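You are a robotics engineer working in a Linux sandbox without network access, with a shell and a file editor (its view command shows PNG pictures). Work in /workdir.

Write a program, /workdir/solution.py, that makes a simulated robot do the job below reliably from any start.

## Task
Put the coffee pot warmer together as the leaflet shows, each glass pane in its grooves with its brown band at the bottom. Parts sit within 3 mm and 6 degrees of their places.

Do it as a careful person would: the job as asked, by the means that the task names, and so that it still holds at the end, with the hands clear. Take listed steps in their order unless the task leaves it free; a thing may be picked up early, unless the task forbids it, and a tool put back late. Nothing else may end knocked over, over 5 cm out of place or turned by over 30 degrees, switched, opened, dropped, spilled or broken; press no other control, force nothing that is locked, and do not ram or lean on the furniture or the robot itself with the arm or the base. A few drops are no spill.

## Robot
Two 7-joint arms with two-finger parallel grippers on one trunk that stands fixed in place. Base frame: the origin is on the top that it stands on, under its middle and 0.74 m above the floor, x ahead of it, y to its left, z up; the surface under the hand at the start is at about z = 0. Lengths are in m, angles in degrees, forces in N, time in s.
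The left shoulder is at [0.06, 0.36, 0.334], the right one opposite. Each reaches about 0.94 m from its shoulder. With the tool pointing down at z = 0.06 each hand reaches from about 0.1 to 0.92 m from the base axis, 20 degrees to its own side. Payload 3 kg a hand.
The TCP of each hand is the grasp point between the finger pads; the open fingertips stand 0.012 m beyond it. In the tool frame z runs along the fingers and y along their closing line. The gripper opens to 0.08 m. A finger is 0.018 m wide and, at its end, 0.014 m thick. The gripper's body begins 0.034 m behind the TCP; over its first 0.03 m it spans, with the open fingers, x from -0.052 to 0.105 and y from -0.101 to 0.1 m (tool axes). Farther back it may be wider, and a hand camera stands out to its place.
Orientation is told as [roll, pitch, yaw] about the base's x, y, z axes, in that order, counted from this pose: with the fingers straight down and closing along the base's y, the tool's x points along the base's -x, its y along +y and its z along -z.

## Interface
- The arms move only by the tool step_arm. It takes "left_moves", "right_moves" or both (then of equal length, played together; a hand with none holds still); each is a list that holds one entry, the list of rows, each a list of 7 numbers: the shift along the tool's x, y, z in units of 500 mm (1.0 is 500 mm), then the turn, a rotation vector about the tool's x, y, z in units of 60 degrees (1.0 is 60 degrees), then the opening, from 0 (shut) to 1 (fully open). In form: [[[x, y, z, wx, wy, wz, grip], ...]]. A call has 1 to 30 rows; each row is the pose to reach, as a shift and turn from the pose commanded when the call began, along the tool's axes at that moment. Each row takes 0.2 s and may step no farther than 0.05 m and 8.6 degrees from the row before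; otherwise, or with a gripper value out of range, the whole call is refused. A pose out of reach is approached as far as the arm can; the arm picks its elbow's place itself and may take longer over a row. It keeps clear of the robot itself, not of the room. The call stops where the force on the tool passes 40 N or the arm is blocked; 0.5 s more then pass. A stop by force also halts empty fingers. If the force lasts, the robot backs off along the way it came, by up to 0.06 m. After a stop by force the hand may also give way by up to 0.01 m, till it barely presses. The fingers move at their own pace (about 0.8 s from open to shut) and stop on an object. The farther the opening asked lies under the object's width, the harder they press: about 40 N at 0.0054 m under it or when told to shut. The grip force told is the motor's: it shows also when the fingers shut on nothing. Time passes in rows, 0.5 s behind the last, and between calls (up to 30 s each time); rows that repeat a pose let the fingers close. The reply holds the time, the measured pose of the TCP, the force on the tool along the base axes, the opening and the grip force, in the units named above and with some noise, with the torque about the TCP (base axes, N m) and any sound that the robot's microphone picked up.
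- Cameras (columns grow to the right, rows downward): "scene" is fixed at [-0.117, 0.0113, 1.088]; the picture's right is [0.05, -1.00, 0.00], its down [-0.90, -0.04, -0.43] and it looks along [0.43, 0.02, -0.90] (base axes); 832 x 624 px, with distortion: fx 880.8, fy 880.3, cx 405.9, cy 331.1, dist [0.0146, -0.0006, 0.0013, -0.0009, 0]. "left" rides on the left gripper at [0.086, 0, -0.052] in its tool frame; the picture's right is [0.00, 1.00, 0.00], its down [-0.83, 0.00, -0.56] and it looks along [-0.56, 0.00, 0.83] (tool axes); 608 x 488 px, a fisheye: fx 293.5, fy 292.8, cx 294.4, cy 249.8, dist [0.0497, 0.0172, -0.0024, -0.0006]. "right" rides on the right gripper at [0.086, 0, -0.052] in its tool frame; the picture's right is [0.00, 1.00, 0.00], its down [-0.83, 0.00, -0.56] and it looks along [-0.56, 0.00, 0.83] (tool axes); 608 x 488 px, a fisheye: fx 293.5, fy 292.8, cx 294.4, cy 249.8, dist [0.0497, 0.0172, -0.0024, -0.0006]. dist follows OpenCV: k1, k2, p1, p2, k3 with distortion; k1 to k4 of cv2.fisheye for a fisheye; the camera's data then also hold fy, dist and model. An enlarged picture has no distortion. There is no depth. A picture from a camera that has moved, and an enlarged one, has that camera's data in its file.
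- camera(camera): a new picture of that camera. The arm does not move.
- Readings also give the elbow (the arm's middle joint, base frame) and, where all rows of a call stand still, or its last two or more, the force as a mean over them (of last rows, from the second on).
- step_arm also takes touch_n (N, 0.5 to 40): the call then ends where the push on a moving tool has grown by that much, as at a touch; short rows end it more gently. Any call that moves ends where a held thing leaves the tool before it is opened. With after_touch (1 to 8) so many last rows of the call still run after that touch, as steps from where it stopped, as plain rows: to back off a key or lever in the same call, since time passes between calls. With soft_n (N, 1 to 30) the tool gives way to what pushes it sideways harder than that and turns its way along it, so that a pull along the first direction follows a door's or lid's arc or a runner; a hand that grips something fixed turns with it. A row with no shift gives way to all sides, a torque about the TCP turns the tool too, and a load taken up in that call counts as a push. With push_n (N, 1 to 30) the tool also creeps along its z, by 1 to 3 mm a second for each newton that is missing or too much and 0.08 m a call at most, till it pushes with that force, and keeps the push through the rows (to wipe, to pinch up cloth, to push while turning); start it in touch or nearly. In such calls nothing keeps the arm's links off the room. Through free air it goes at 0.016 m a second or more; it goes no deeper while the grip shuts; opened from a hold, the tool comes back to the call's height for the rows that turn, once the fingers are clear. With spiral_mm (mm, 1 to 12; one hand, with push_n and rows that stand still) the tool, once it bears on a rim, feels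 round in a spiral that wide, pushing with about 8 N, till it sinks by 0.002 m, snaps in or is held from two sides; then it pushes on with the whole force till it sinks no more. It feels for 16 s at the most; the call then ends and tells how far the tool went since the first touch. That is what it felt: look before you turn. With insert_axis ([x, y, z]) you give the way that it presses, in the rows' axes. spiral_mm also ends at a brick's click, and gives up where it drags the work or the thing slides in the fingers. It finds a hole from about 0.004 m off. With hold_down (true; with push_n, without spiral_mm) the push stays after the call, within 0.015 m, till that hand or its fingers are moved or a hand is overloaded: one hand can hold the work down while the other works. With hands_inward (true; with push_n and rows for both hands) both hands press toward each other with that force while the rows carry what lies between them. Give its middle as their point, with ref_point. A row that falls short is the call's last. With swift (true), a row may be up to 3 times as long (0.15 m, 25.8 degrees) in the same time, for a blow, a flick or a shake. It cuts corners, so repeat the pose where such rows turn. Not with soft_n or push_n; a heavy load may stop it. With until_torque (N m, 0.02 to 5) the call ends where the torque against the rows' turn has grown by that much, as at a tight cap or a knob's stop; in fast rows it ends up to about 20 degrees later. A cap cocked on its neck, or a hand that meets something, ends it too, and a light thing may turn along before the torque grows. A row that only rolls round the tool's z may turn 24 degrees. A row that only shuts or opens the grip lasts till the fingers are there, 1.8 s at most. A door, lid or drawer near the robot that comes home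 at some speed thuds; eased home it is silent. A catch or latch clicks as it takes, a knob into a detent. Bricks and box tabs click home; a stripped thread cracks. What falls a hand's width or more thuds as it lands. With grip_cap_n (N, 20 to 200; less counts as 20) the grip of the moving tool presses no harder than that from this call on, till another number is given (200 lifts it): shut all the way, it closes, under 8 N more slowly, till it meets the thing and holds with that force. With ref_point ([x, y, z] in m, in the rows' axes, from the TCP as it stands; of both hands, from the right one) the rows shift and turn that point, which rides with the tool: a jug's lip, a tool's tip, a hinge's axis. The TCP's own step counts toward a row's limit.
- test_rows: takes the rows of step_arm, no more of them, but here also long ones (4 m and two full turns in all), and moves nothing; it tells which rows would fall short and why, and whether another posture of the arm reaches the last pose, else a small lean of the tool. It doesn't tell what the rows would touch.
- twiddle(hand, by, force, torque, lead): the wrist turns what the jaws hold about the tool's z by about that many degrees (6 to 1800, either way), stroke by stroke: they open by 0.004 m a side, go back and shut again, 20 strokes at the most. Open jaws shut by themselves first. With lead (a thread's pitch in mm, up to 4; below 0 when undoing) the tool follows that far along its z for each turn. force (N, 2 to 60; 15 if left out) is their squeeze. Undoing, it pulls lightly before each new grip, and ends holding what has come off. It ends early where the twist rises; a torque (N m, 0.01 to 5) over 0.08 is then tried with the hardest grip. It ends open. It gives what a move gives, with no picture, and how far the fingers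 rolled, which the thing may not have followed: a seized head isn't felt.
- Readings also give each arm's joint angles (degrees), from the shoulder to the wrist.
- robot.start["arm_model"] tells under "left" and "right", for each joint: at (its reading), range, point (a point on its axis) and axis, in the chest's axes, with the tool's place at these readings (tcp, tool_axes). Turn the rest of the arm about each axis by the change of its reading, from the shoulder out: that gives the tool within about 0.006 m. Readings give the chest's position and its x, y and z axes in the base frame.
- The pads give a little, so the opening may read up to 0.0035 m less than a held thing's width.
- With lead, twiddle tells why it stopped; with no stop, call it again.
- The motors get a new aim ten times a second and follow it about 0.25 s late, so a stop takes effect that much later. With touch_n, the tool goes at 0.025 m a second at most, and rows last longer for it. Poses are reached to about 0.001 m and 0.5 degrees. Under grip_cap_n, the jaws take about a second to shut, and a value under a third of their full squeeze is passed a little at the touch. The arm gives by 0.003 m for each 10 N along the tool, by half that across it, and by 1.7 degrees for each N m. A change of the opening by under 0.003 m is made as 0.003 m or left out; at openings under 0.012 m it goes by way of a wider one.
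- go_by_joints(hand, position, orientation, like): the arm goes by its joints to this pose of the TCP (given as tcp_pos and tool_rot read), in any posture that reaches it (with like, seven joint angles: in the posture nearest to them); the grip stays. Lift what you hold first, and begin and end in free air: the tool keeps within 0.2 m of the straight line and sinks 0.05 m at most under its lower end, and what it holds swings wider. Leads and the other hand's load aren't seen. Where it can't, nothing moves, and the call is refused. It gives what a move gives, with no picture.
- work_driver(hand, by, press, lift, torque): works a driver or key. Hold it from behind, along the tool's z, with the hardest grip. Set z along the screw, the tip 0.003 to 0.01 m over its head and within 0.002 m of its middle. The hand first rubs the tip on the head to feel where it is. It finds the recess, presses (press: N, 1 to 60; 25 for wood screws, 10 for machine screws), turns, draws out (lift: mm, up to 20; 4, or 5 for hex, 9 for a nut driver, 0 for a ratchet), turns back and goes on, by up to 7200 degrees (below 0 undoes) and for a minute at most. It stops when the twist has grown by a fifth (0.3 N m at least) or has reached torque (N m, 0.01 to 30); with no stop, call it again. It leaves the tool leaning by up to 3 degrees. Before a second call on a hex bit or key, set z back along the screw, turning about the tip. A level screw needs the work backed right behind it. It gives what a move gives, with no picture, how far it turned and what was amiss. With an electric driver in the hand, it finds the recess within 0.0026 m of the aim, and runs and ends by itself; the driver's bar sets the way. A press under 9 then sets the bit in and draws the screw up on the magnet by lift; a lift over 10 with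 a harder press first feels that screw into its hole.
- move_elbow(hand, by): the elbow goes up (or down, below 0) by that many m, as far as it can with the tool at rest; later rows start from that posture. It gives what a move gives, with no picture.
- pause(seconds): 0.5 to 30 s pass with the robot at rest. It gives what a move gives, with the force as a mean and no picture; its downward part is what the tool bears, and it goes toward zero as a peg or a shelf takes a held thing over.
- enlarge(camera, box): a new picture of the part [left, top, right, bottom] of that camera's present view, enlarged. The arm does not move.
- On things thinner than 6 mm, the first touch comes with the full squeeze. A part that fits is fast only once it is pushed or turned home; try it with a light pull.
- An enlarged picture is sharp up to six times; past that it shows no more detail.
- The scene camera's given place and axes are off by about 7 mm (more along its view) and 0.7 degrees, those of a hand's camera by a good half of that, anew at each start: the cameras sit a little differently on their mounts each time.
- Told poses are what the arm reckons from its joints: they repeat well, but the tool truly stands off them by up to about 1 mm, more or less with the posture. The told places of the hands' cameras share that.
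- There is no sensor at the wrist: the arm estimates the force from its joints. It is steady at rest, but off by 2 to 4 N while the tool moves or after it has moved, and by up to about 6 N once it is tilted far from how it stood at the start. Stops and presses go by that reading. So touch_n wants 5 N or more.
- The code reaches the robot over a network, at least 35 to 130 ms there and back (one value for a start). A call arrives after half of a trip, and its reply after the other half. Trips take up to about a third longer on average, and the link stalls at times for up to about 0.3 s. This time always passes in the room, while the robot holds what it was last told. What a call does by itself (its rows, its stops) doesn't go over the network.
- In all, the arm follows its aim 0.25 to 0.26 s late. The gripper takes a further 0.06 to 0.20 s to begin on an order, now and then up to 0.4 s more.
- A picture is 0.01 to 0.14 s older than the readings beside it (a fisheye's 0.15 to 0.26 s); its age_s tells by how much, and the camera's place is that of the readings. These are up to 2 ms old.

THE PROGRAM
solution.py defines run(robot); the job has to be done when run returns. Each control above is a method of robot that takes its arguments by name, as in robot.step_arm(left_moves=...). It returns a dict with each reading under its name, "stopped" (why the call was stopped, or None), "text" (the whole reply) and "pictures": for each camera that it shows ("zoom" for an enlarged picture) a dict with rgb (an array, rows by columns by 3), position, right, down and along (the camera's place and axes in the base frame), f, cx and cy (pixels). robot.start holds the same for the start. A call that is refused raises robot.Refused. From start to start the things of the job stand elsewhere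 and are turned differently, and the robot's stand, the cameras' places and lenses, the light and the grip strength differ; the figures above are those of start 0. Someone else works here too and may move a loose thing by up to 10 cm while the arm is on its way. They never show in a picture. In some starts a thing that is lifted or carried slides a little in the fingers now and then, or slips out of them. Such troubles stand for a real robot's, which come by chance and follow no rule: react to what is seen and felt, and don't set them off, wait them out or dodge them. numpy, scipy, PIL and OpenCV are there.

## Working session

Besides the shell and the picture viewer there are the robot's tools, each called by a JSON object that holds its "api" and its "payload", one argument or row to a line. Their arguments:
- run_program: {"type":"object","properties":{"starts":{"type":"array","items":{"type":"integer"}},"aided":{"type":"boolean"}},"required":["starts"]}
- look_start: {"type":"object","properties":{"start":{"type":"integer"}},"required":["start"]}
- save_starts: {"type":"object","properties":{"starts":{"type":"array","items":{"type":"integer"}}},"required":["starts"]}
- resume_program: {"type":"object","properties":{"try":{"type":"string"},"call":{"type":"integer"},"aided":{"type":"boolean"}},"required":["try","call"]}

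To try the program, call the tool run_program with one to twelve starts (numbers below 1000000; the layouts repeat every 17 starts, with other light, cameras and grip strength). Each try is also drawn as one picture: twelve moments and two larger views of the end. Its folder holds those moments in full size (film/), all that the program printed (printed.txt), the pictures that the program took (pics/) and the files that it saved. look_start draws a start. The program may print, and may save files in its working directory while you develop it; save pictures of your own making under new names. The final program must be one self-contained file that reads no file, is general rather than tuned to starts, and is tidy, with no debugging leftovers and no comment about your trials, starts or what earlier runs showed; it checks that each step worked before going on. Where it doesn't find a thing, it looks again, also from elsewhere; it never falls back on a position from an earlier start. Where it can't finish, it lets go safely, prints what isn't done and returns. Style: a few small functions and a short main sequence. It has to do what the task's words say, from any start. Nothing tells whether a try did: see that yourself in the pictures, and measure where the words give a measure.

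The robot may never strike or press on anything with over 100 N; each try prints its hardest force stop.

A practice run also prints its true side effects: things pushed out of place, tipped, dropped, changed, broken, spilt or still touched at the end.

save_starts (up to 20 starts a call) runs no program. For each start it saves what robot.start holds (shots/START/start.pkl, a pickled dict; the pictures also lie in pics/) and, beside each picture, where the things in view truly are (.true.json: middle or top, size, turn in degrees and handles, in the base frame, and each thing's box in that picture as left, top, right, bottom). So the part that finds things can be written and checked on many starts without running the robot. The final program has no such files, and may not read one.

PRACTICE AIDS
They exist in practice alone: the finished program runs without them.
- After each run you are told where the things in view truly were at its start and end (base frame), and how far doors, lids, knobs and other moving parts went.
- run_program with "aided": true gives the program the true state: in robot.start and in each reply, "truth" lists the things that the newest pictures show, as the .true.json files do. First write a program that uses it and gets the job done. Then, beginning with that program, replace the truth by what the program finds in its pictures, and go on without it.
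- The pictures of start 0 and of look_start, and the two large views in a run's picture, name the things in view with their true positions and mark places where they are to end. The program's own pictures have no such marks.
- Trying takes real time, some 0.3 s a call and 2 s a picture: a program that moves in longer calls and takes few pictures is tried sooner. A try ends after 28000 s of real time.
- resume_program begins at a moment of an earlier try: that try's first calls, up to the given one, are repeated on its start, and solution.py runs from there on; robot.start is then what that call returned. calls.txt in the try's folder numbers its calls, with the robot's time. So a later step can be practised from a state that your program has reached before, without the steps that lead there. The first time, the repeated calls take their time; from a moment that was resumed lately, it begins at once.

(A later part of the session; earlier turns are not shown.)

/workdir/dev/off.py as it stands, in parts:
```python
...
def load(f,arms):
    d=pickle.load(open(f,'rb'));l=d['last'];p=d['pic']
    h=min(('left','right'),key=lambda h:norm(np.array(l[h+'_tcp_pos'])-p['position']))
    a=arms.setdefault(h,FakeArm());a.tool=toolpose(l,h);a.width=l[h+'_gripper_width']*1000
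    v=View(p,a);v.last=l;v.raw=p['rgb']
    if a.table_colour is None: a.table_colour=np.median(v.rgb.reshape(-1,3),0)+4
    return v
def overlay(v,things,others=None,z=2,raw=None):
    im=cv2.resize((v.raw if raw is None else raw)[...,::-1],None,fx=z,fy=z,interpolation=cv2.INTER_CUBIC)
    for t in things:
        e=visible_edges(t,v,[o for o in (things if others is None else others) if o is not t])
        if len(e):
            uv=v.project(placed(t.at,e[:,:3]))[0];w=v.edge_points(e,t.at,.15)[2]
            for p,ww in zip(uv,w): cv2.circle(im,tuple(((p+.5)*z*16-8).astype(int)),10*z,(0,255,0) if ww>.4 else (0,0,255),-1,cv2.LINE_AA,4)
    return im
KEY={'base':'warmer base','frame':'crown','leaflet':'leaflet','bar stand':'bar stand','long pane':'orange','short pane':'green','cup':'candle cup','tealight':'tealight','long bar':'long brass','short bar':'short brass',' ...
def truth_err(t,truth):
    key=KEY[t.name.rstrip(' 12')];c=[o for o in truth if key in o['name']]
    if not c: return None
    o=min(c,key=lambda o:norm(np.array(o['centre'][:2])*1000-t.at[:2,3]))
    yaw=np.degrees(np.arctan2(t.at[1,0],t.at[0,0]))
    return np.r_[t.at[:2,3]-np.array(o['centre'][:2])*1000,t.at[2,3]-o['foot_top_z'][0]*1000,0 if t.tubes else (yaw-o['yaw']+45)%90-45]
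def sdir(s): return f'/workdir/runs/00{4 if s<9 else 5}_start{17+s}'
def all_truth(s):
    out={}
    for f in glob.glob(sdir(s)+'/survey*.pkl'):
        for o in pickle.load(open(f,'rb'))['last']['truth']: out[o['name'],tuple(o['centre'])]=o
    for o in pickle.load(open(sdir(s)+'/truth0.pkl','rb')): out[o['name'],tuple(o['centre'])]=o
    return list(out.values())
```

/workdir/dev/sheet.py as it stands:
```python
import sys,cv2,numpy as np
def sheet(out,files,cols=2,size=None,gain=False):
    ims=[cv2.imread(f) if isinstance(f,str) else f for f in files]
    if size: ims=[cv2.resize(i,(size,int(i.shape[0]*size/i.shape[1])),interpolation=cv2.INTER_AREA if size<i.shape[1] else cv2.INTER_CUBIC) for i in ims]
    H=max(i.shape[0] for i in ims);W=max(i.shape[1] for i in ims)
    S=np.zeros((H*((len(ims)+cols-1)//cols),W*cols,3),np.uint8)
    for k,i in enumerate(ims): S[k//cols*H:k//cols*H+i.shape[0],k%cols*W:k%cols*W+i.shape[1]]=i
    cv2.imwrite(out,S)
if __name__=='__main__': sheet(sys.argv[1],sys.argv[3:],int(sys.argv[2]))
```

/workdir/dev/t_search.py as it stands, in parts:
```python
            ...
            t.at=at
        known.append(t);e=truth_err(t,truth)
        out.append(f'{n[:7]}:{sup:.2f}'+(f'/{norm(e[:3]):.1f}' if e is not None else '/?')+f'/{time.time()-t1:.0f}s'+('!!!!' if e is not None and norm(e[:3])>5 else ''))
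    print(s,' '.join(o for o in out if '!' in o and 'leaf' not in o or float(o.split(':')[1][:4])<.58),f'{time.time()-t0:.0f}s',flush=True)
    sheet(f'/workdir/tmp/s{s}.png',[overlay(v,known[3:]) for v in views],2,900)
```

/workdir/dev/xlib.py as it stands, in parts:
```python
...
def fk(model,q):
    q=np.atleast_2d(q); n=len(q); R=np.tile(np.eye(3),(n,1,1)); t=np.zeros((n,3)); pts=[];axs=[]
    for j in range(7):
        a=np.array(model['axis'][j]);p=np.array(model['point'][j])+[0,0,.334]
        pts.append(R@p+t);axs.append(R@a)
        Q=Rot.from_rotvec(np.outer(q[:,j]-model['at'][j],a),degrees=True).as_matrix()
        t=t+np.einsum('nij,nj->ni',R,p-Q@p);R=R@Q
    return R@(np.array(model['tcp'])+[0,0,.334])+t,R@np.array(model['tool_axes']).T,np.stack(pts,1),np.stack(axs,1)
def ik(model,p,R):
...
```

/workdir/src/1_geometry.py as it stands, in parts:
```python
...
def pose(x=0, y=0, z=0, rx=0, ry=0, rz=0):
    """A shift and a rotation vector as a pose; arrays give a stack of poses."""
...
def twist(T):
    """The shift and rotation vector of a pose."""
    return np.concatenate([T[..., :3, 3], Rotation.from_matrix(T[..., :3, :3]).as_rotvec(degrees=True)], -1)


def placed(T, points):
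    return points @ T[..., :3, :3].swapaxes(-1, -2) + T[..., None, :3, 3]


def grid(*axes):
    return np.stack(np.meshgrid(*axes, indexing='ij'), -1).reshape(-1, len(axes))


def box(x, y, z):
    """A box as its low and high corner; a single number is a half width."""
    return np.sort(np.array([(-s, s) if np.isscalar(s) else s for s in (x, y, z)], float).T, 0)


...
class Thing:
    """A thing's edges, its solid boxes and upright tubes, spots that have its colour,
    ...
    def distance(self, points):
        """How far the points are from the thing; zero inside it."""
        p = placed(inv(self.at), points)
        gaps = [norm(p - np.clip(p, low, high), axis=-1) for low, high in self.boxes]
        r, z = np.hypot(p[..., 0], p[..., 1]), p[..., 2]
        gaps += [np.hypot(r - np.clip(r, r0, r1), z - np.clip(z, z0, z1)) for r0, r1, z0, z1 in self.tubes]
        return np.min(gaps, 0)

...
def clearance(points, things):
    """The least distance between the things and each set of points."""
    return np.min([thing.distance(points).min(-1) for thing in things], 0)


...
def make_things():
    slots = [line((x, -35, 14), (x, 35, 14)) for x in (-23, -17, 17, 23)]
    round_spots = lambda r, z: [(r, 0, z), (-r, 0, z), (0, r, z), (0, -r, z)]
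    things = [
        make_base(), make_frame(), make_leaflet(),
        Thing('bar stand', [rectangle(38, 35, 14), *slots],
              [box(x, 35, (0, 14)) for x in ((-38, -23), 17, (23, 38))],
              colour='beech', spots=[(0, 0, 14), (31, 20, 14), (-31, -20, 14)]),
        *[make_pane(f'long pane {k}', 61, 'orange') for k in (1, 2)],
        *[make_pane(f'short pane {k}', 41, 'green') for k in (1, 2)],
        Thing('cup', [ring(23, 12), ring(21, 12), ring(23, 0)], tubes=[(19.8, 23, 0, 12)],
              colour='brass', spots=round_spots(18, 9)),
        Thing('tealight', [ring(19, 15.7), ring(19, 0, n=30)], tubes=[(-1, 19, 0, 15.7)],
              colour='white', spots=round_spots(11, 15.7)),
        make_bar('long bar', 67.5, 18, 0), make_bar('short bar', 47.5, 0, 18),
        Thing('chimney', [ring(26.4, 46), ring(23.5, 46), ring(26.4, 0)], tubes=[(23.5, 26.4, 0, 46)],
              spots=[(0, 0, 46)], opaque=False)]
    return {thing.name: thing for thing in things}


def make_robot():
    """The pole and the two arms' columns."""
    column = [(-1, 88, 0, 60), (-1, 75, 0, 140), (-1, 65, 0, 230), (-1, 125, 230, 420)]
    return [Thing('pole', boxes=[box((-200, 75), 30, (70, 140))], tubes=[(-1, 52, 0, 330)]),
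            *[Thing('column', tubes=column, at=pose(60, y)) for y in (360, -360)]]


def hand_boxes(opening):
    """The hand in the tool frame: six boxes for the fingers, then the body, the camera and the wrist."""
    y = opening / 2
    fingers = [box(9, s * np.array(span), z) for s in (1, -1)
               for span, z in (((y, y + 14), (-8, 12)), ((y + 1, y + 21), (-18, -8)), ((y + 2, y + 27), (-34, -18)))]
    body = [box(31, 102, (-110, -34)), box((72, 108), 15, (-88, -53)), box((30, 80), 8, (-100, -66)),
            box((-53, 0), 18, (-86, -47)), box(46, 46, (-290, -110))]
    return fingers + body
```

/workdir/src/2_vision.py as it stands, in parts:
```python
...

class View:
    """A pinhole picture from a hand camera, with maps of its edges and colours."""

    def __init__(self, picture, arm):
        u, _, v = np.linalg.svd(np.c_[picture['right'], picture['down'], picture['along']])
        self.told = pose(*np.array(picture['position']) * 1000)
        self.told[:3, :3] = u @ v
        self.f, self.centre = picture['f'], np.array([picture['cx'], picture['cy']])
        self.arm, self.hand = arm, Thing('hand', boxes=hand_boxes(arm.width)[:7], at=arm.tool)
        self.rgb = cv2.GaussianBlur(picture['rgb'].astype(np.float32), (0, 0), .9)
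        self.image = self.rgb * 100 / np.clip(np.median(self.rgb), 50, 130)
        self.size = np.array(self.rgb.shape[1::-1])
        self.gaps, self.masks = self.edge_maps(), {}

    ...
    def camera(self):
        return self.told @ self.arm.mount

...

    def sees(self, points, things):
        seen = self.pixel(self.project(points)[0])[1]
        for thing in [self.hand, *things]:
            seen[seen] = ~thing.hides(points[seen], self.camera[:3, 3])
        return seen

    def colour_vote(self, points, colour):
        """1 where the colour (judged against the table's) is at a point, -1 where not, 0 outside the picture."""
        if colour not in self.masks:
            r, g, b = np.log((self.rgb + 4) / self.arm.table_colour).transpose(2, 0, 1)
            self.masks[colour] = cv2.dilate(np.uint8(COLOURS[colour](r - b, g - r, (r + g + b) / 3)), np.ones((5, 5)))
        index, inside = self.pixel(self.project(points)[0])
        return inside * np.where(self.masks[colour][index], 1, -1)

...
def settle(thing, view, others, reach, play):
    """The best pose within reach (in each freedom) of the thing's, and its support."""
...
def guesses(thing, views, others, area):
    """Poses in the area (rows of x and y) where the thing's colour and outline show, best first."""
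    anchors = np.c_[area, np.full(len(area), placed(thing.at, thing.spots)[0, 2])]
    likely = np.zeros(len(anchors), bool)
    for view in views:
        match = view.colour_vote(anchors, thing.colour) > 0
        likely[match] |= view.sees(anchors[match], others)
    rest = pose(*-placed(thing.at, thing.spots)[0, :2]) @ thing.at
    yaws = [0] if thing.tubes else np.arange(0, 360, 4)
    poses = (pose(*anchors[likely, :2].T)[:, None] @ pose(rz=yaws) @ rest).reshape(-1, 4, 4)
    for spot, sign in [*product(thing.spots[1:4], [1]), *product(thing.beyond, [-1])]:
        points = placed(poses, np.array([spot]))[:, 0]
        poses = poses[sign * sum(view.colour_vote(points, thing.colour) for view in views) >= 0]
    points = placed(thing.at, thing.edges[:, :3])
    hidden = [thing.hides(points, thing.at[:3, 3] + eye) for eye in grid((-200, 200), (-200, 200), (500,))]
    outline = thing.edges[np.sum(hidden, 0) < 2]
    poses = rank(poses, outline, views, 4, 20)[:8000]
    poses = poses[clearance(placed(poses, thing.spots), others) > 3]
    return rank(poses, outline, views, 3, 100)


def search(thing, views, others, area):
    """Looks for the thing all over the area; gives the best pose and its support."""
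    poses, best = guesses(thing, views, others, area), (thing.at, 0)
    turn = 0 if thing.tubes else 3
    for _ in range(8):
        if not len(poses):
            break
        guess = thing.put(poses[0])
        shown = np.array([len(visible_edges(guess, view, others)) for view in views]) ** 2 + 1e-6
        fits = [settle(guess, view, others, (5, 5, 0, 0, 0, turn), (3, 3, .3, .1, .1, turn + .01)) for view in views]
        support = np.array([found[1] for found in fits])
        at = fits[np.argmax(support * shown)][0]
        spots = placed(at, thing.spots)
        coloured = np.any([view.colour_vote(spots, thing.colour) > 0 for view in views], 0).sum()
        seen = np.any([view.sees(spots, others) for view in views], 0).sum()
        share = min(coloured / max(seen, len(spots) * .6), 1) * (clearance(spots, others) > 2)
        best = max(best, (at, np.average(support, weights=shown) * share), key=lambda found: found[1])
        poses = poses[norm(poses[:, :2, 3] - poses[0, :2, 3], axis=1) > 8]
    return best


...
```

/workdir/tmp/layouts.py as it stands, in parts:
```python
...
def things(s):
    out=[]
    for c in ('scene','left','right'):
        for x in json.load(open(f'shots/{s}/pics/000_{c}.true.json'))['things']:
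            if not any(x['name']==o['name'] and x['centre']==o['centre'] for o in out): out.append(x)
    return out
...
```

View /workdir/tmp/a.png

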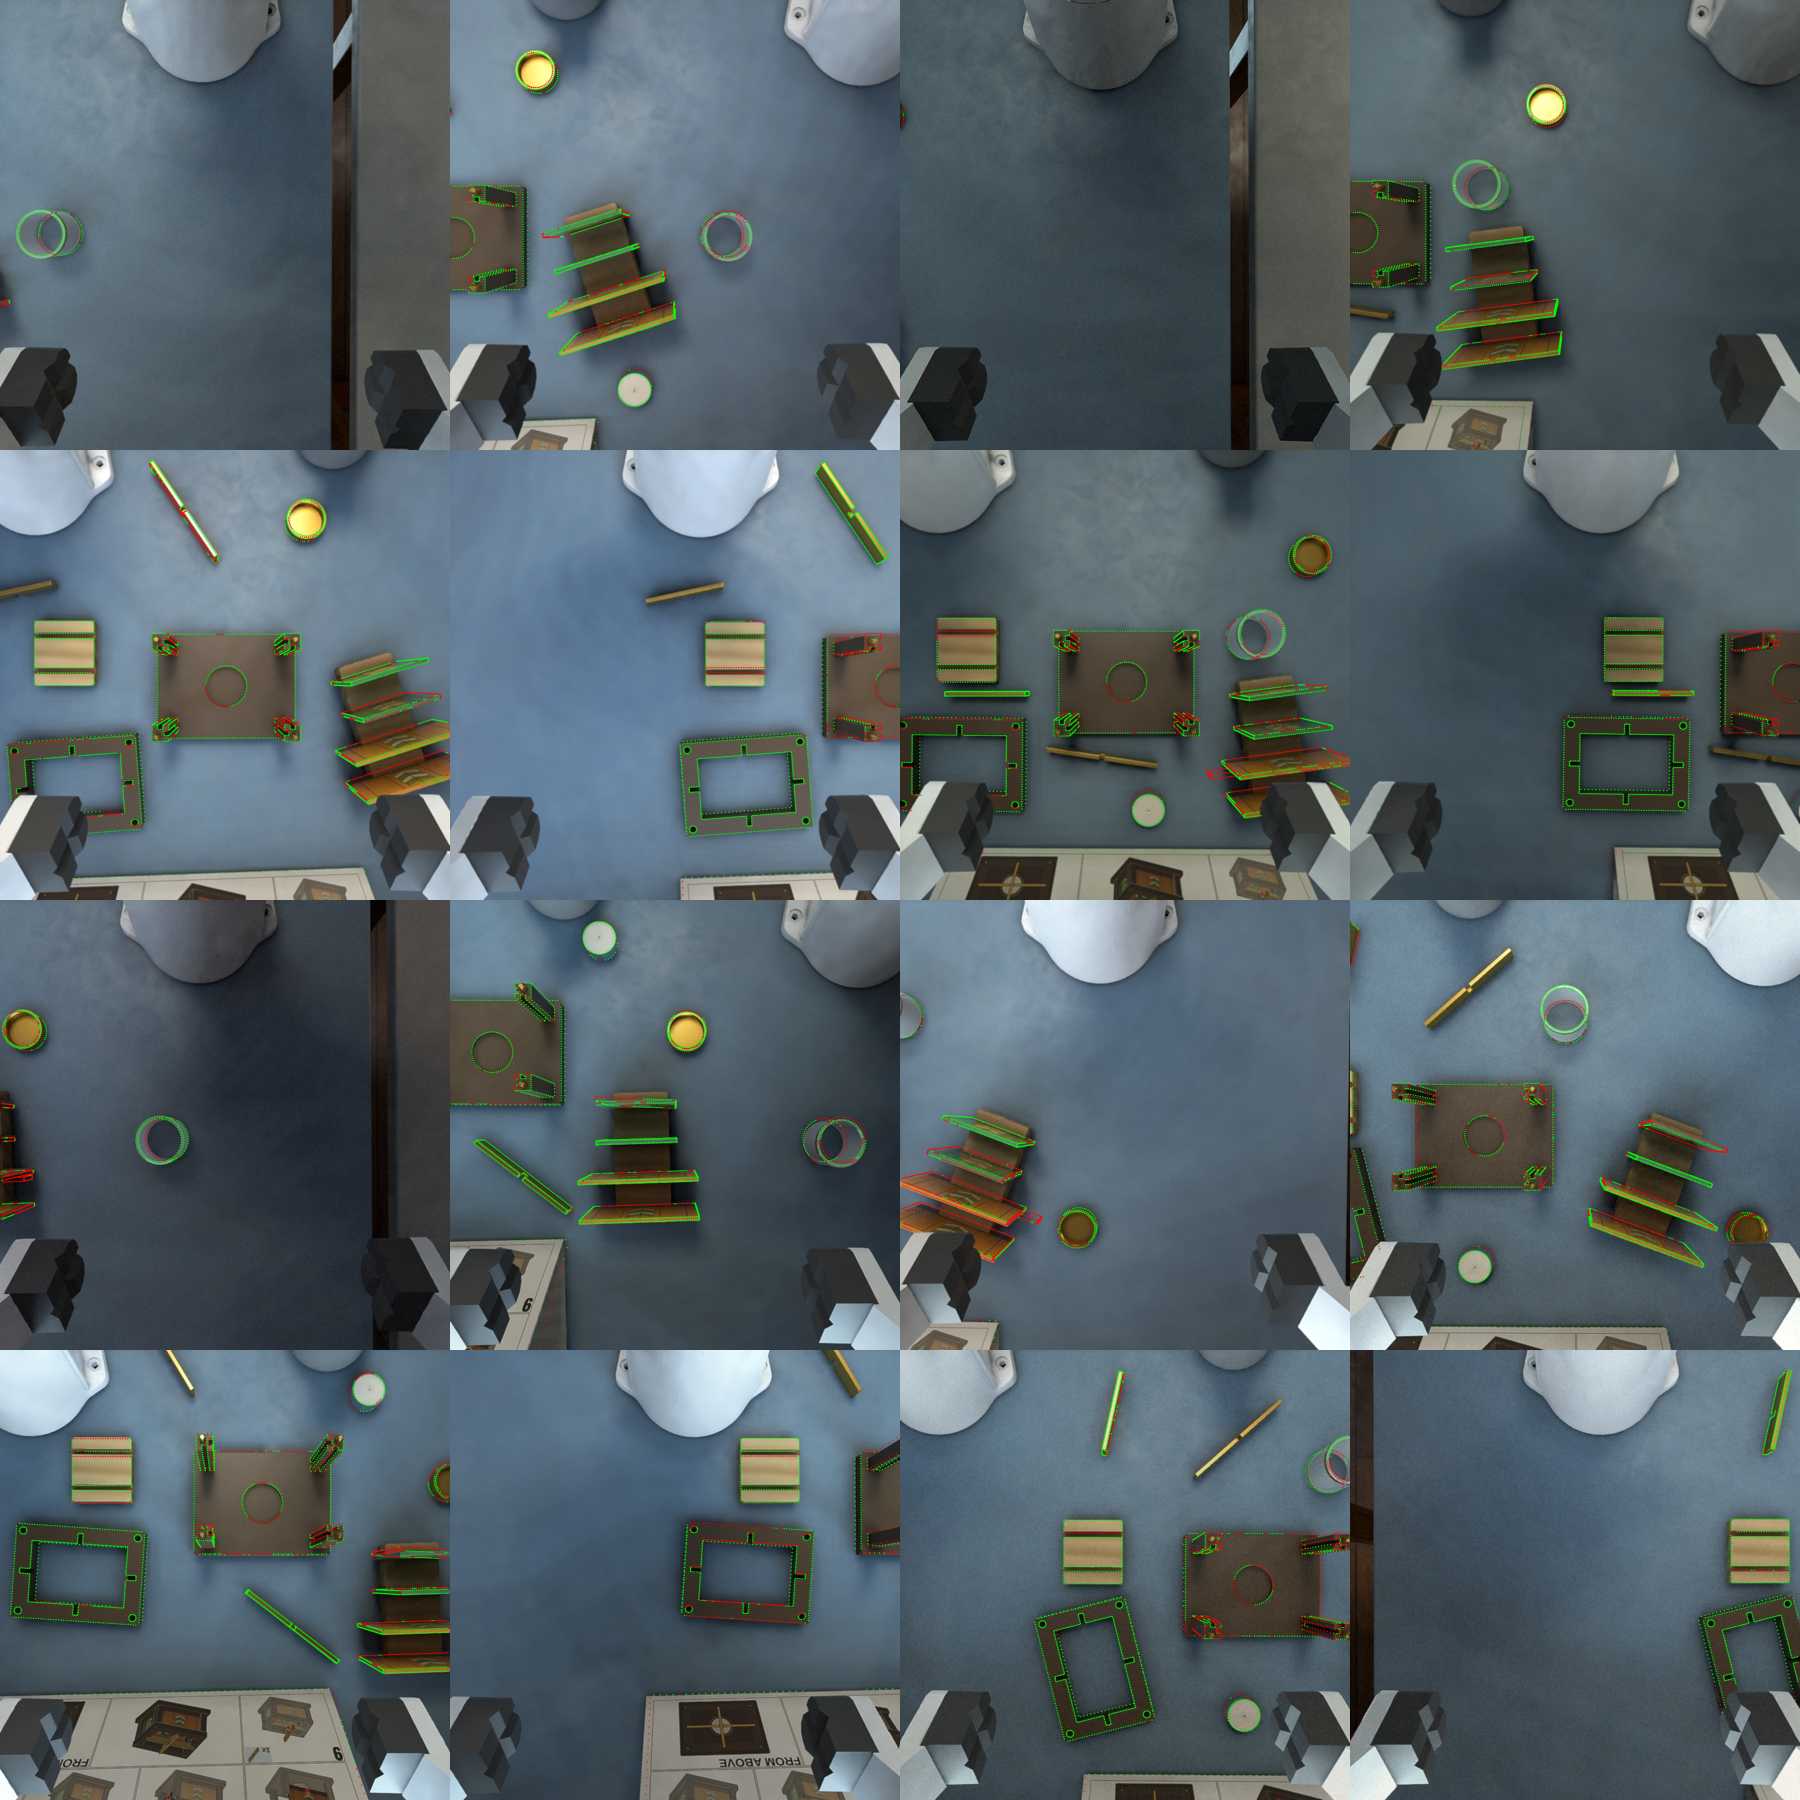

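```bash
cd /workdir && python - <<'EOF'
s=open('src/2_vision.py').read()
s=s.replace("def sees(self, points, things):","def sees(self, points, things, skin=.2):").replace("self.camera[:3, 3])\n        return seen","self.camera[:3, 3], skin)\n        return seen")
s=s.replace("likely[match] |= view.sees(anchors[match], others)","likely[match] |= view.sees(anchors[match], others, -3)")
a=s.index("        coloured = np.any(");b=s.index("        best = max(best")
s=s[:a]+'''        votes = np.array([view.colour_vote(spots, thing.colour) * view.sees(spots, others, -3) for view in views])
        share = min((votes > 0).any(0).sum() / max(votes.any(0).sum(), len(spots) * .6), 1)
'''+s[b:]
open('src/2_vision.py','w').write(s)
s=open('src/1_geometry.py').read()
s=s.replace('''def make_robot():''','''def make_pane_stand(panes):
    """The stand under the four panes."""
    at = panes[0].at.copy()
    at[:3, 3] = np.mean([pane.at[:3, 3] for pane in panes], 0) * (1, 1, 0)
    return Thing('pane stand', boxes=[box(32, 76, (0, 20))], at=at)


def make_robot():''')
open('src/1_geometry.py','w').write(s)
s=open('dev/t_search.py').read()
s=s.replace("        known.append(t);","        if n=='short pane 2': known.append(make_pane_stand([things[k] for k in things if 'pane' in k]))\n        known.append(t);").replace("overlay(v,known[3:])","overlay(v,list(things.values()))")
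open('dev/t_search.py','w').write(s)
EOF
export OMP_NUM_THREADS=1 OPENBLAS_NUM_THREADS=1; (python dev/t_search.py 0 1 2 3 4 5 6 7 8 > tmp/o1 2>&1 &  python dev/t_search.py 9 10 11 12 13 14 15 16 > tmp/o2 2>&1; wait); cat tmp/o1 tmp/o2
```

```text
0  31s
1  30s
2  32s
3 base:0.46/0.8/6s leaflet:0.11/187.8/1s!!!! short p:0.50/4.9/1s cup:0.26/409.4/1s!!!! 25s
4  28s
5  23s
6  34s
7  28s
8  25s
9  36s
10  30s
11 short p:0.56/2.4/1s 27s
12 long ba:0.80/7.6/2s!!!! 27s
left 3 [0.71 0.73 0.74] [0.18 0.19 0.6  0.03 0.09 0.04] [ 2.33 -1.56 -1.49  0.16  0.21  0.04] [-0.63  0.2   0.    0.04]
13  28s
14 short p:0.52/0.2/1s 27s
15  32s
left 3 [0.75 0.78 0.76] [0.04 0.05 0.69 0.01 0.13 0.03] [ 3.22  2.14 -1.91 -0.25 -0.1  -0.11] [ 0.51 -0.62  0.   -0.18]
16  30s
```

```bash
cd /workdir && cat > tmp/d.py <<'EOF'
exec(open('/workdir/dev/off.py').read())
s=3;arms={};views=[load(f'{sdir(s)}/survey{k}.pkl',arms) for k in range(4)]
arms['right'].mount=pose(-1.23,2.09,-9.9,.09,.22,.19)
t=make_things()['leaflet'];t.at=pose(640,-116,0,rz=-90)
for v in views[1:]:
    at,su=settle(t,v,[],(5,5,0,0,0,2),(3,3,.3,.1,.1,2));print(su,twist(at),v.colour_vote(placed(at,t.spots),'white'),v.sees(placed(at,t.spots),[],-3))
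area=grid(np.arange(380,620,3.),np.arange(-400,400,3.));g=guesses(t,views,make_robot(),area);print(len(g),twist(g[:2000:150]))
EOF
python tmp/d.py
```

```text
0.5620335334112821 [ 639.83 -115.33   -0.     -0.     -0.    -90.33] [1 1 0 1 0] [False False False False False]
0.819925404138109 [ 643.83 -116.      0.     -0.      0.    -90.25] [1 1 1 1 1] [False False False False False]
0.6584686347553681 [ 644.07 -114.88    0.      0.      0.    -90.23] [1 0 1 0 1] [False False False False False]
293 [[ 473.83  -43.49    0.     -0.     -0.   -174.  ]
 [ 458.79  -40.16    0.      0.      0.    158.  ]]
```

```bash
cd /workdir && python - <<'EOF'
s=open('src/1_geometry.py').read()
s=s.replace("body = [box(31, 102, (-110, -34)), box((72","body = [box(22, 102, (-110, -34)), box(31, 102, (-110, -55)), box((72")
open('src/1_geometry.py','w').write(s)
EOF
OMP_NUM_THREADS=1 python dev/t_search.py 3; python - <<'EOF'
import pickle,numpy as np
d=pickle.load(open('/workdir/runs/004_start17/survey1.pkl','rb'));p=d['pic'];print({k:(v if k!='rgb' else v.shape) for k,v in p.items()});print({k:v for k,v in d['last'].items() if k not in('truth','arm_model')})
s=pickle.load(open('/workdir/shots/0/start.pkl','rb'));print(s.keys());print({k:v for k,v in s['pictures']['left'].items() if k!='rgb'})
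EOF
sed -n '/^def run/,$p' runs/004_start17/solution.py
```

```text
3 base:0.46/0.8/8s short p:0.50/4.9/1s 33s
{'position': array([0.3063, 0.1302, 0.4396]), 'right': array([ 1.e-04,  1.e+00, -2.e-03]), 'down': array([ 1.0e+00, -1.0e-04,  1.2e-03]), 'along': array([ 0.0012, -0.002 , -1.    ]), 'f': 485.3, 'cx': 303.6, 'cy': 310.3, 'age_s': 0.165, 'rgb': (608, 608, 3)}
{'stopped': None, 'text': '1.65 times; it has an f, cx and cy of its own', 'time': 10.4, 'left_tcp_pos': [0.2002, 0.6798, 0.4], 'left_tool_rot': [0.0, 0.1, 66.0], 'left_contact_force': [-0.2, 2.0, -0.2], 'left_torque': [-0.28, 0.06, -0.13], 'left_gripper_width': 0.0799, 'left_grasp_force': 0.1, 'left_joint angles': [-64.4, -38.1, -1.6, 144.1, -1.0, 74.1, 0.6], 'left_elbow': [0.002, 0.2431, 0.6331], 'right_tcp_pos': [0.3505, 0.1298, 0.3488], 'right_tool_rot': [-0.1, 34.1, 0.0], 'right_contact_force': [0.2, 1.1, 0.0], 'right_torque': [-0.21, 0.13, 0.1], 'right_gripper_width': 0.0799, 'right_grasp_force': 0.1, 'right_joint angles': [50.3, 16.3, -0.1, 94.6, 25.5, 92.4, 45.9], 'right_elbow': [0.1671, -0.2311, 0.614], 'chest position': [-0.0001, 0.0, 0.334], 'chest axes': [[1.0, 0.0, 0.0], [0.0, 1.0, 0.0], [0.0, 0.0, 1.0]], "left joints allow a turn about the tool's z of": [220.0, -120.0], "right joints allow a turn about the tool's z of": [80.0, -240.0], 'left_mean force': [-0.33, 2.09, -0.13], 'right_mean force': [0.21, 1.02, 0.02], '1.65 times; it has an f, cx and cy of its own': ''}
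dict_keys(['stopped', 'text', 'time', 'left_tcp_pos', 'left_tool_rot', 'left_contact_force', 'left_torque', 'left_gripper_width', 'left_grasp_force', 'left_joint angles', 'left_elbow', 'right_tcp_pos', 'right_tool_rot', 'right_contact_force', 'right_torque', 'right_gripper_width', 'right_grasp_force', 'right_joint angles', 'right_elbow', 'chest position', 'chest axes', 'pictures', 'arm_model'])
{'position': array([0.4536, 0.4091, 0.3531]), 'right': array([ 1.e-04,  1.e+00, -4.e-04]), 'down': array([8.265e-01, 1.000e-04, 5.629e-01]), 'along': array([ 5.629e-01, -4.000e-04, -8.265e-01]), 'f': 293.5, 'cx': 294.4, 'cy': 249.8, 'fy': 292.8, 'dist': array([ 0.0497,  0.0172, -0.0024, -0.0006]), 'model': 'fisheye', 'age_s': 0.177}
def run(robot):
    x=X(robot)
    pickle.dump(robot.start['truth'],open('truth0.pkl','wb'))
    T={t['name']:t for t in robot.start['truth']}
    pics={h:robot.start['pictures'][h] for h in('left','right')}
    def now(h):
        p,R=x.pose(h); d=dict(pics[h]); d['position']=p+R@CAM; d['right']=R[:,1]; d['along']=R@LOOK; d['down']=np.cross(d['along'],d['right']); return d
    def box(h,P):
        uv=project(now(h),P); return np.clip([*uv.min(0),*uv.max(0)],0,[608,488]*2)
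    def survey(h,y,k):
        p,R=viewpose([.31,y,0],.44,34,0); o=go(x,h,p,R)
        if o is None: return
        x.upd(robot.pause(seconds=.5))
        x.zoom(h,box(h,[[a,y+b,0] for a in(.03,.58) for b in(-.27,.27)]),f'survey{k}')
        T.update({t['name']:t for t in x.last['truth']})
    def park(h):
        s=1 if h=='left' else -1
        if go(x,h,[.2,.68*s,.4],rot(0,0,66*s)) is None: print('no park')
    for h in('left','right'):
        p,R=x.pose(h); x.move(h,[p[0],p[1],.37])
    survey('left',.39,0); park('left')
    survey('right',.13,1);survey('right',-.13,2);survey('right',-.39,3)
    c=np.array(T['bronze warmer base']['centre'])
    B=[c+[a,b,z] for a in(-.065,.065) for b in(-.085,.085) for z in(-.05,.05)]
    for h in('right','left'):
        sh=np.array([.06,.36 if h=='left' else -.36]);d=c[:2]-sh;az=np.degrees(np.arctan2(d[1],d[0]));r=np.linalg.norm(d)
        p=np.r_[sh+d/r*max(r,.38),.24]
        for k,ya in enumerate([-60,60,160]):
            if go(x,h,p,rot(0,0,az+ya*(1 if h=='right' else -1))) is None: continue
            x.upd(robot.pause(seconds=.5)); x.zoom(h,box(h,B),f'cal_{h}{k}')
        for g in(1.,0.):
            x.move(h,x.pose(h)[0],grip=g); x.upd(robot.pause(seconds=.5)); x.zoom(h,[170,310,420,410] if g else [240,300,350,410],f'fing_{h}{int(g*100)}')
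        x.move(h,x.pose(h)[0],grip=1.)
        park(h)
    h='right'
    if abs(robot.start['left_tcp_pos'][0]-.5395)<.03 and abs(c[1]+.03)<.01:
        go(x,h,[.315,-.03,.22],rot(0,0,90))
        for tgt in([.315,-.03,.22],[.315,-.03,.17],[.3154,-.03,.17],[.3154,-.0297,.17],[.315,-.03,.12]):
            for k in range(4):
                o=x.move(h,tgt,rot(0,0,90),step=.01); a=(np.array(o[h+'_tcp_pos'])-tgt)*1000
                o=x.upd(robot.pause(seconds=.5));print(tgt,k,a.round(1),((np.array(o[h+'_tcp_pos'])-tgt)*1000).round(1),o[h+'_tool_rot'],o[h+'_contact_force'])
```

```bash
cd /workdir
cat > src/3_arm.py <<'EOF'
# ------------------------------------------------------------------ one arm

DOWN = pose(ry=180)
HEADROOM = 118


def raised(T, height):
    return pose(z=height) @ T


def subdivide(waypoints, step, turn=8):
    poses = []
    for a, b in zip(waypoints, waypoints[1:]):
        change = twist(inv(a) @ b)
        n = int(max(norm(change[:3]) / step, norm(change[3:]) / turn)) + 1
        poses.extend(a @ pose(*np.outer(change, np.arange(1, n + 1) / n)))
    return np.array(poses)


class Arm:
    """An arm with its gripper and camera. `aim` is the commanded pose of the tool, `tool` the measured one."""

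    def __init__(self, robot, side):
        self.robot, self.side, self.sign = robot, side, 1 if side == 'left' else -1
        self.model = {key: np.array(value) for key, value in robot.start['arm_model'][side].items()}
        self.chest = np.array(robot.start['chest position'])
        self.shoulder = (self.model['point'][0] + self.chest)[:2] * 1000
        self.read(robot.start)
        self.aim, self.opening = self.tool, 80
        self.lens = robot.start['pictures'][side]
        self.eye = inv(self.tool) @ camera_pose(self.lens)
        self.mount, self.table_colour = pose(), None

    def read(self, reply):
        self.tool = pose(*np.array(reply[f'{self.side}_tcp_pos']) * 1000)
        turn = Rotation.from_euler('xyz', reply[f'{self.side}_tool_rot'], degrees=True)
        self.tool[:3, :3] = turn.as_matrix() @ DOWN[:3, :3]
        self.width = reply[f'{self.side}_gripper_width'] * 1000
        self.joints = np.array(reply[f'{self.side}_joint angles'])
        return reply

    def forward(self, joints):
        """The tool poses for rows of joint angles, and each joint's point and axis."""
        T, points, axes = pose(np.zeros(len(joints))), [], []
        for angle, point, axis in zip((joints - self.model['at']).T, self.model['point'], self.model['axis']):
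            point = (point + self.chest) * 1000
            points.append(placed(T, point[None])[:, 0])
            axes.append(T[:, :3, :3] @ axis)
            T = T @ pose(*point, *np.outer(axis, angle)) @ pose(*-point)
        tool = pose(*(self.model['tcp'] + self.chest) * 1000)
        tool[:3, :3] = self.model['tool_axes'].T
        return T @ tool, np.stack(points, 1), np.stack(axes, 1)

    def inverse(self, poses):
        """Joint angles with the elbow on top, and how far they stay from the joints' ends."""
        poses = poses.reshape(-1, 4, 4)
        joints, free = np.tile([0., 10, 0, 125, 0, 60, 0], (len(poses), 1)), [0, 1, 3, 4, 5, 6]
        out = poses[:, :2, 3] - self.shoulder
        joints[:, 0] = np.degrees(np.arctan2(out[:, 1], out[:, 0])) * self.model['axis'][0, 2]
        for _ in range(20):
            T, points, axes = self.forward(joints)
            miss = np.c_[(poses - T)[:, :3, 3], 5 * twist(poses @ inv(T))[:, 3:]]
            slopes = np.dstack([np.radians(np.cross(axes, T[:, None, :3, 3] - points)), 5 * axes])[:, free]
            change = np.linalg.solve(slopes @ slopes.swapaxes(1, 2) + .03 * np.eye(6), slopes @ miss[..., None])
            joints[:, free] += np.clip(change[..., 0], -30, 30)
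        joints[:, 6] = (joints[:, 6] + 225) % 360 - 225
        low, high = self.model['range'].T
        margin = np.minimum(np.minimum(joints - low, high - joints).min(1), joints[:, 3] - 38)
        return joints, np.where(norm(miss, axis=1) < 1, margin, -90)

    def rows(self, poses):
        steps, last = twist(inv(self.aim) @ poses), np.zeros(3)
        for turn in steps[:, 3:]:
            turn[:] = last = min(turn, turn * (1 - 360 / (norm(turn) + 1e-9)), key=lambda w: norm(w - last))
        rows = np.c_[steps[:, :3] / 500, steps[:, 3:] / 60, np.full(len(steps), self.opening / 80)]
        return {f'{self.side}_moves': [rows.tolist()]}

    def move(self, *waypoints, step=40, **limits):
        """Goes along straight lines; False if the tool was stopped or fell short."""
        poses = subdivide([self.aim, *waypoints], step)
        for part in np.array_split(poses, len(poses) // 30 + 1):
            stopped = self.read(self.robot.step_arm(**self.rows(part), **limits))['stopped']
            way = subdivide([self.aim, *part], .2, .2) if stopped else part[-1:]
            misses = norm(twist(inv(way) @ self.tool), axis=1)
            self.aim = way[misses.argmin()] if misses.min() < 5 else self.tool
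            if stopped or misses.min() >= 5:
                return False
        return True

    def reaches(self, waypoints):
        return 'fall short' not in self.robot.test_rows(**self.rows(np.array(waypoints)))['text']

    def swing(self, goal):
        """Goes high above the table by the joints, ending with the elbow on top."""
        if self.aim[2, 3] < 200:
            self.move(raised(self.aim, 200 - self.aim[2, 3]))
        turn = Rotation.from_matrix((goal @ DOWN)[:3, :3]).as_euler('xyz', degrees=True)
        try:
            self.read(self.robot.go_by_joints(hand=self.side, position=(goal[:3, 3] / 1000).tolist(),
                                              orientation=turn.tolist(), like=self.inverse(goal)[0][0].tolist()))
        except self.robot.Refused:
            return False
        arrived = norm(twist(inv(goal) @ self.tool)) < 5
        self.aim = goal if arrived else self.tool
        return arrived

    def park(self):
        spot = pose(200, 680 * self.sign, 400, rz=66 * self.sign) @ DOWN
        if norm(twist(inv(spot) @ self.tool)) > 5 and not self.swing(spot):
            self.move(*self.route(spot, np.zeros((1, 3)), []))

    def route(self, goal, points, things):
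        """Waypoints to above the goal that lift the points (tool frame) over the things and round the shoulder."""
        share = np.linspace(0, 1, 11)[:, None]
        ends = np.array([self.aim, goal])
        out = ends[:, :2, 3] - self.shoulder
        polar = np.c_[np.arctan2(out[:, 1], out[:, 0]), norm(out, axis=1), ends[:, 2, 3]]
        bearing, radius, height = (polar[0] + share * (polar[1] - polar[0])).T
        radius += (420 - radius) * np.sin(np.pi * share[:, 0]) * min(np.ptp(bearing) ** 2, 1)
        way = self.forward(self.joints + share * (self.inverse(goal)[0] - self.joints))[0]
        way[:, :3, 3] = np.c_[self.shoulder + radius[:, None] * np.c_[np.cos(bearing), np.sin(bearing)], height]
        way[[0, -1]] = ends
        way = raised(way, np.maximum(HEADROOM - placed(way, points)[..., 2].min(1), 0))
        for _ in range(6):
            crowded = clearance(placed(way, points), things) < 8
            way = raised(way, 25 * (np.convolve(crowded[1:-1], (1, 1, 1)) > 0))
        return way

    def grip(self, opening):
        self.opening = opening
        self.read(self.robot.step_arm(**self.rows(np.array([self.aim] * 3))))

    def look(self, points):
        """A sharp picture that frames the points, as far as the lens takes them in."""
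        self.read(self.robot.pause(seconds=.5))
        p = placed(inv(self.tool @ self.eye @ self.mount), points)
        across = norm(p[:, :2], axis=1, keepdims=True) + 1e-9
        angle = np.minimum(np.arctan2(across, p[:, 2:]), 1)
        uv = p[:, :2] / across * angle * (1 + self.lens['dist'][0] * angle ** 2) * self.lens['f']
        uv = np.clip(uv, -195, 195) + (self.lens['cx'], self.lens['cy'])
        frame = [*map(int, uv.min(0) - 12), *map(int, uv.max(0) + 12)]
        view = View(self.read(self.robot.enlarge(camera=self.side, box=frame))['pictures']['zoom'], self)
        if self.table_colour is None:
            self.table_colour = np.median(view.rgb.reshape(-1, 3), 0) + 4
        return view


EOF
cat > src/4_plan.py <<'EOF'
# ------------------------------------------------------------------ choosing a grasp

@dataclass
class Step:
    """A step of the leaflet: where the part goes on the base and how it may be held."""
    part: str
    goal: np.ndarray
    depth: float      # from where the part begins to enter down to its seat
    width: float      # of the part between the fingers
    holds: list       # x and y of the fingers on the part, and the height of their tips
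    guide: str = 'base'
    drop: float = 0   # it is let go this far above its seat


BAR_HOLDS = [(x, 0, tip) for tip in (3, 9) for x in (19, -19)]
STEPS = [
    Step('cup', pose(z=10.4), 3.6, 46, [(0, 0, 5.3), (0, 0, 2.2)]),
    Step('tealight', pose(z=12.4), 10, 38, [(0, 0, 8.5), (0, 0, 2.2)], 'cup', drop=3),
    Step('chimney', pose(z=14), 14.5, 52.8, [(0, 0, 28)], 'cup'),
    *[Step(f'long pane {k}', pose(0, y, 14), 70, 4, [(0, 0, 51)]) for k, y in ((1, 45), (2, -45))],
    *[Step(f'short pane {k}', pose(x, 0, 14, rz=90), 70, 4, [(0, 0, 51)]) for k, x in ((1, 65), (2, -65))],
    Step('frame', pose(z=84), 9.2, 19, [(0, 45.5, 2.5), (20, 45.5, 2.5), (-20, 45.5, 2.5)]),
    Step('long bar', pose(z=90), 10, 5, [(0, 0, 3), (0, 0, 9), *BAR_HOLDS, (38, 0, 3), (-38, 0, 3)], 'frame'),
    Step('short bar', pose(z=90, rz=90), 18, 5, BAR_HOLDS, 'frame')]


@dataclass
class Plan:
    """The tool takes the part at part.at @ spin @ grasp and sets it down at goal @ grasp."""
    cost: float
    arm: Arm
    spin: np.ndarray
    grasp: np.ndarray
    goal: np.ndarray


def opening_for(step):
    return step.width + 13


def hand_points(opening):
    """Points on the hand's surface, in the tool frame."""
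    points = []
    for low, high in hand_boxes(opening):
        spacing = 6 if high[2] > -20 else 12 if high[2] > -100 else 23
        p = grid(*[np.linspace(a, b, int((b - a) / spacing) + 2) for a, b in zip(low, high)])
        points.append(p[((p == low) | (p == high)).any(1)])
    return np.vstack(points)


def grasps(step):
    """Tool poses in the part's frame, each with a cost that grows with the lean."""
    for (k, (x, y, tip)), flip, lean in product(enumerate(step.holds), (0, 180), (0, 12, -12, 24, -24, 35, 45)):
        sin, cos = np.sin(np.radians(lean)), np.cos(np.radians(lean))
        at = pose(x, y, tip + 12 * cos + 9 * abs(sin), rz=flip) @ pose(3 * sin, ry=lean)
        yield at @ DOWN, k / 4 + abs(lean) / 8


def strain(arms, tools, points, things):
    """For each arm and tool pose, a cost for nearness to things and to the joints' ends; inf if it won't do."""
    margins = np.array([np.minimum(arm.inverse(tools)[1], arm.inverse(raised(tools, 115))[1]) for arm in arms])
    room = np.zeros(len(tools))
    for k in np.flatnonzero(margins.max(0) > 3):
        hand = placed(tools[k], points)
        near = [thing for thing in things if thing.distance(tools[k, None, :3, 3]) < 320]
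        room[k] = min(clearance(hand, near), 15) * (hand[:, 2].min() > 2)
    return np.where((margins > 3) & (room > 1.2), 25 / np.clip(margins, 1, 30) + 15 / (room + .1), np.inf)


def plans(arms, step, part, goal, things, things_then):
    """The ways to take the part among the things and to set it at the goal, best first."""
    spins = pose(rz=np.arange(0, 360, 15 if part.tubes else 180))
    points, found = hand_points(opening_for(step)), []
    for grasp, cost in grasps(step):
        if part.tubes and grasp[1, 1] < 0:
            continue
        taking = strain(arms, part.at @ spins @ grasp, points, things)
        if np.isfinite(taking).any():
            setting = strain(arms, raised(goal, step.drop) @ spins @ grasp, points, things_then)
            for a, s in zip(*np.nonzero(np.isfinite(taking + setting.min(1, keepdims=True)))):
                found.append(Plan(cost + taking[a, s] + setting[a].min(), arms[a], spins[s], grasp,
                                  goal @ spins[setting[a].argmin()]))
    return sorted(found, key=lambda plan: plan.cost)


EOF
python - <<'EOF'
s=open('/workdir/src/2_vision.py').read()
s=s.replace('''        u, _, v = np.linalg.svd(np.c_[picture['right'], picture['down'], picture['along']])
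        self.told = pose(*np.array(picture['position']) * 1000)
        self.told[:3, :3] = u @ v
''','''        self.told = camera_pose(picture)
''').replace('''class View:''','''def camera_pose(picture):
    turn = Rotation.from_matrix(np.c_[picture['right'], picture['down'], picture['along']])
    return pose(*np.array(picture['position']) * 1000, *turn.as_rotvec(degrees=True))


class View:''')
open('/workdir/src/2_vision.py','w').write(s)
s=open('/workdir/src/1_geometry.py').read()
s=s.replace("return np.min([thing.distance(points).min(-1) for thing in things], 0)","return np.min([np.full(points.shape[:-2], np.inf), *[thing.distance(points).min(-1) for thing in things]], 0)")
open('/workdir/src/1_geometry.py','w').write(s)
EOF
cat > dev/t_plan.py <<'EOF'
exec(open('/workdir/dev/off.py').read())
class R: pass
def world(s):
    truth=all_truth(s);things=make_things();used=[]
    for n,t in things.items():
        o=next(o for o in truth if KEY[n.rstrip(' 12')] in o['name'] and not any(o['name']==u['name'] and norm(np.subtract(o['centre'],u['centre']))<.01 for u in used));used.append(o)
        t.at=pose(*np.array(o['centre'][:2])*1000,o['foot_top_z'][0]*1000,rz=o['yaw']+(90 if n=='bar stand' else 0))
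    things['pane stand']=make_pane_stand([t for n,t in things.items() if 'pane' in n]);return things
if __name__=='__main__':
  for s in map(int,sys.argv[1:]):
    r=R();r.start=pickle.load(open(f'/workdir/shots/{s}/start.pkl','rb'));arms=[Arm(r,'left'),Arm(r,'right')];things=world(s);fix=make_robot();out=[];t0=time.time()
    for st in STEPS:
        p=things[st.part];oth=fix+[t for t in things.values() if t is not p];goal=things['base'].at@st.goal
        pl=plans(arms,st,p,goal,oth,oth)
        if pl: b=pl[0];lean=np.degrees(np.arccos(-b.grasp[2,2]));out.append(f'{b.arm.side[0]}{b.cost:.0f}'+(f'/{lean:.0f}°' if lean>1 else ''))
        else: out.append(st.part.upper())
        p.at=goal
    print(s,' '.join(out),f'{time.time()-t0:.0f}s',flush=True)
EOF
export OMP_NUM_THREADS=1 OPENBLAS_NUM_THREADS=1; (python dev/t_plan.py 0 1 2 3 4 5 6 7 8 > tmp/o1 2>&1 &  python dev/t_plan.py 9 10 11 12 13 14 15 16 > tmp/o2 2>&1; wait); cat tmp/o1 tmp/o2
```

```text
0 r11 l9 r4 r6 l6 r6 r4 l4 l5 l5 62s
1 l11 l8 l14/24° r6 r6 r5 r4 l4 LONG BAR l6 51s
2 r11 r8 r4 r6 l6 r5 r4 l4 LONG BAR l5 51s
3 l11 r9 r5 l6 l6 l5 r4 l5 LONG BAR l5 58s
4 l16/12° l8 r6 l6 l6 l5 l4 l4 l5 SHORT BAR 79s
5 r11 l8/12° r4 l6 l6 l5 r4 l4 l10/35° l6 67s
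6 r13/12° r8 l5 r6 r6 r4 r4 r4 r4 r6 81s
7 r11 r8/12° r7/12° r6 r6 r4 r4 r4 r4 r5 72s
8 r13/12° l8/12° l5 l6 l6 l5 l4 l6 LONG BAR SHORT BAR 46s
9 r15/12° l9 r7/12° l7 l6 l7 l5 l4 LONG BAR SHORT BAR 48s
10 r11 r11/24° r4 r6 l6 r5 r4 l4 l4 l12/24° 60s
11 r12 l9/12° r5 l7 l6 l6 r4 l4 l4 l5 70s
12 r12 l8 r4 l6 l6 l5 r4 l4 l10 r12/45° 61s
13 l14/12° l8 l7/12° l6 l6 l4 l4 r7/12° LONG BAR r15/45° 65s
14 r14/12° TEALIGHT r6/12° l7 l6 l6 r5 l4 l5 l8/12° 70s
15 l12 r8 r7/24° r6 r6 r5 r4 r5 LONG BAR l5 74s
16 l13 r8 r4 r6 r6 r5 r4 l4 l6 l5 74s
```

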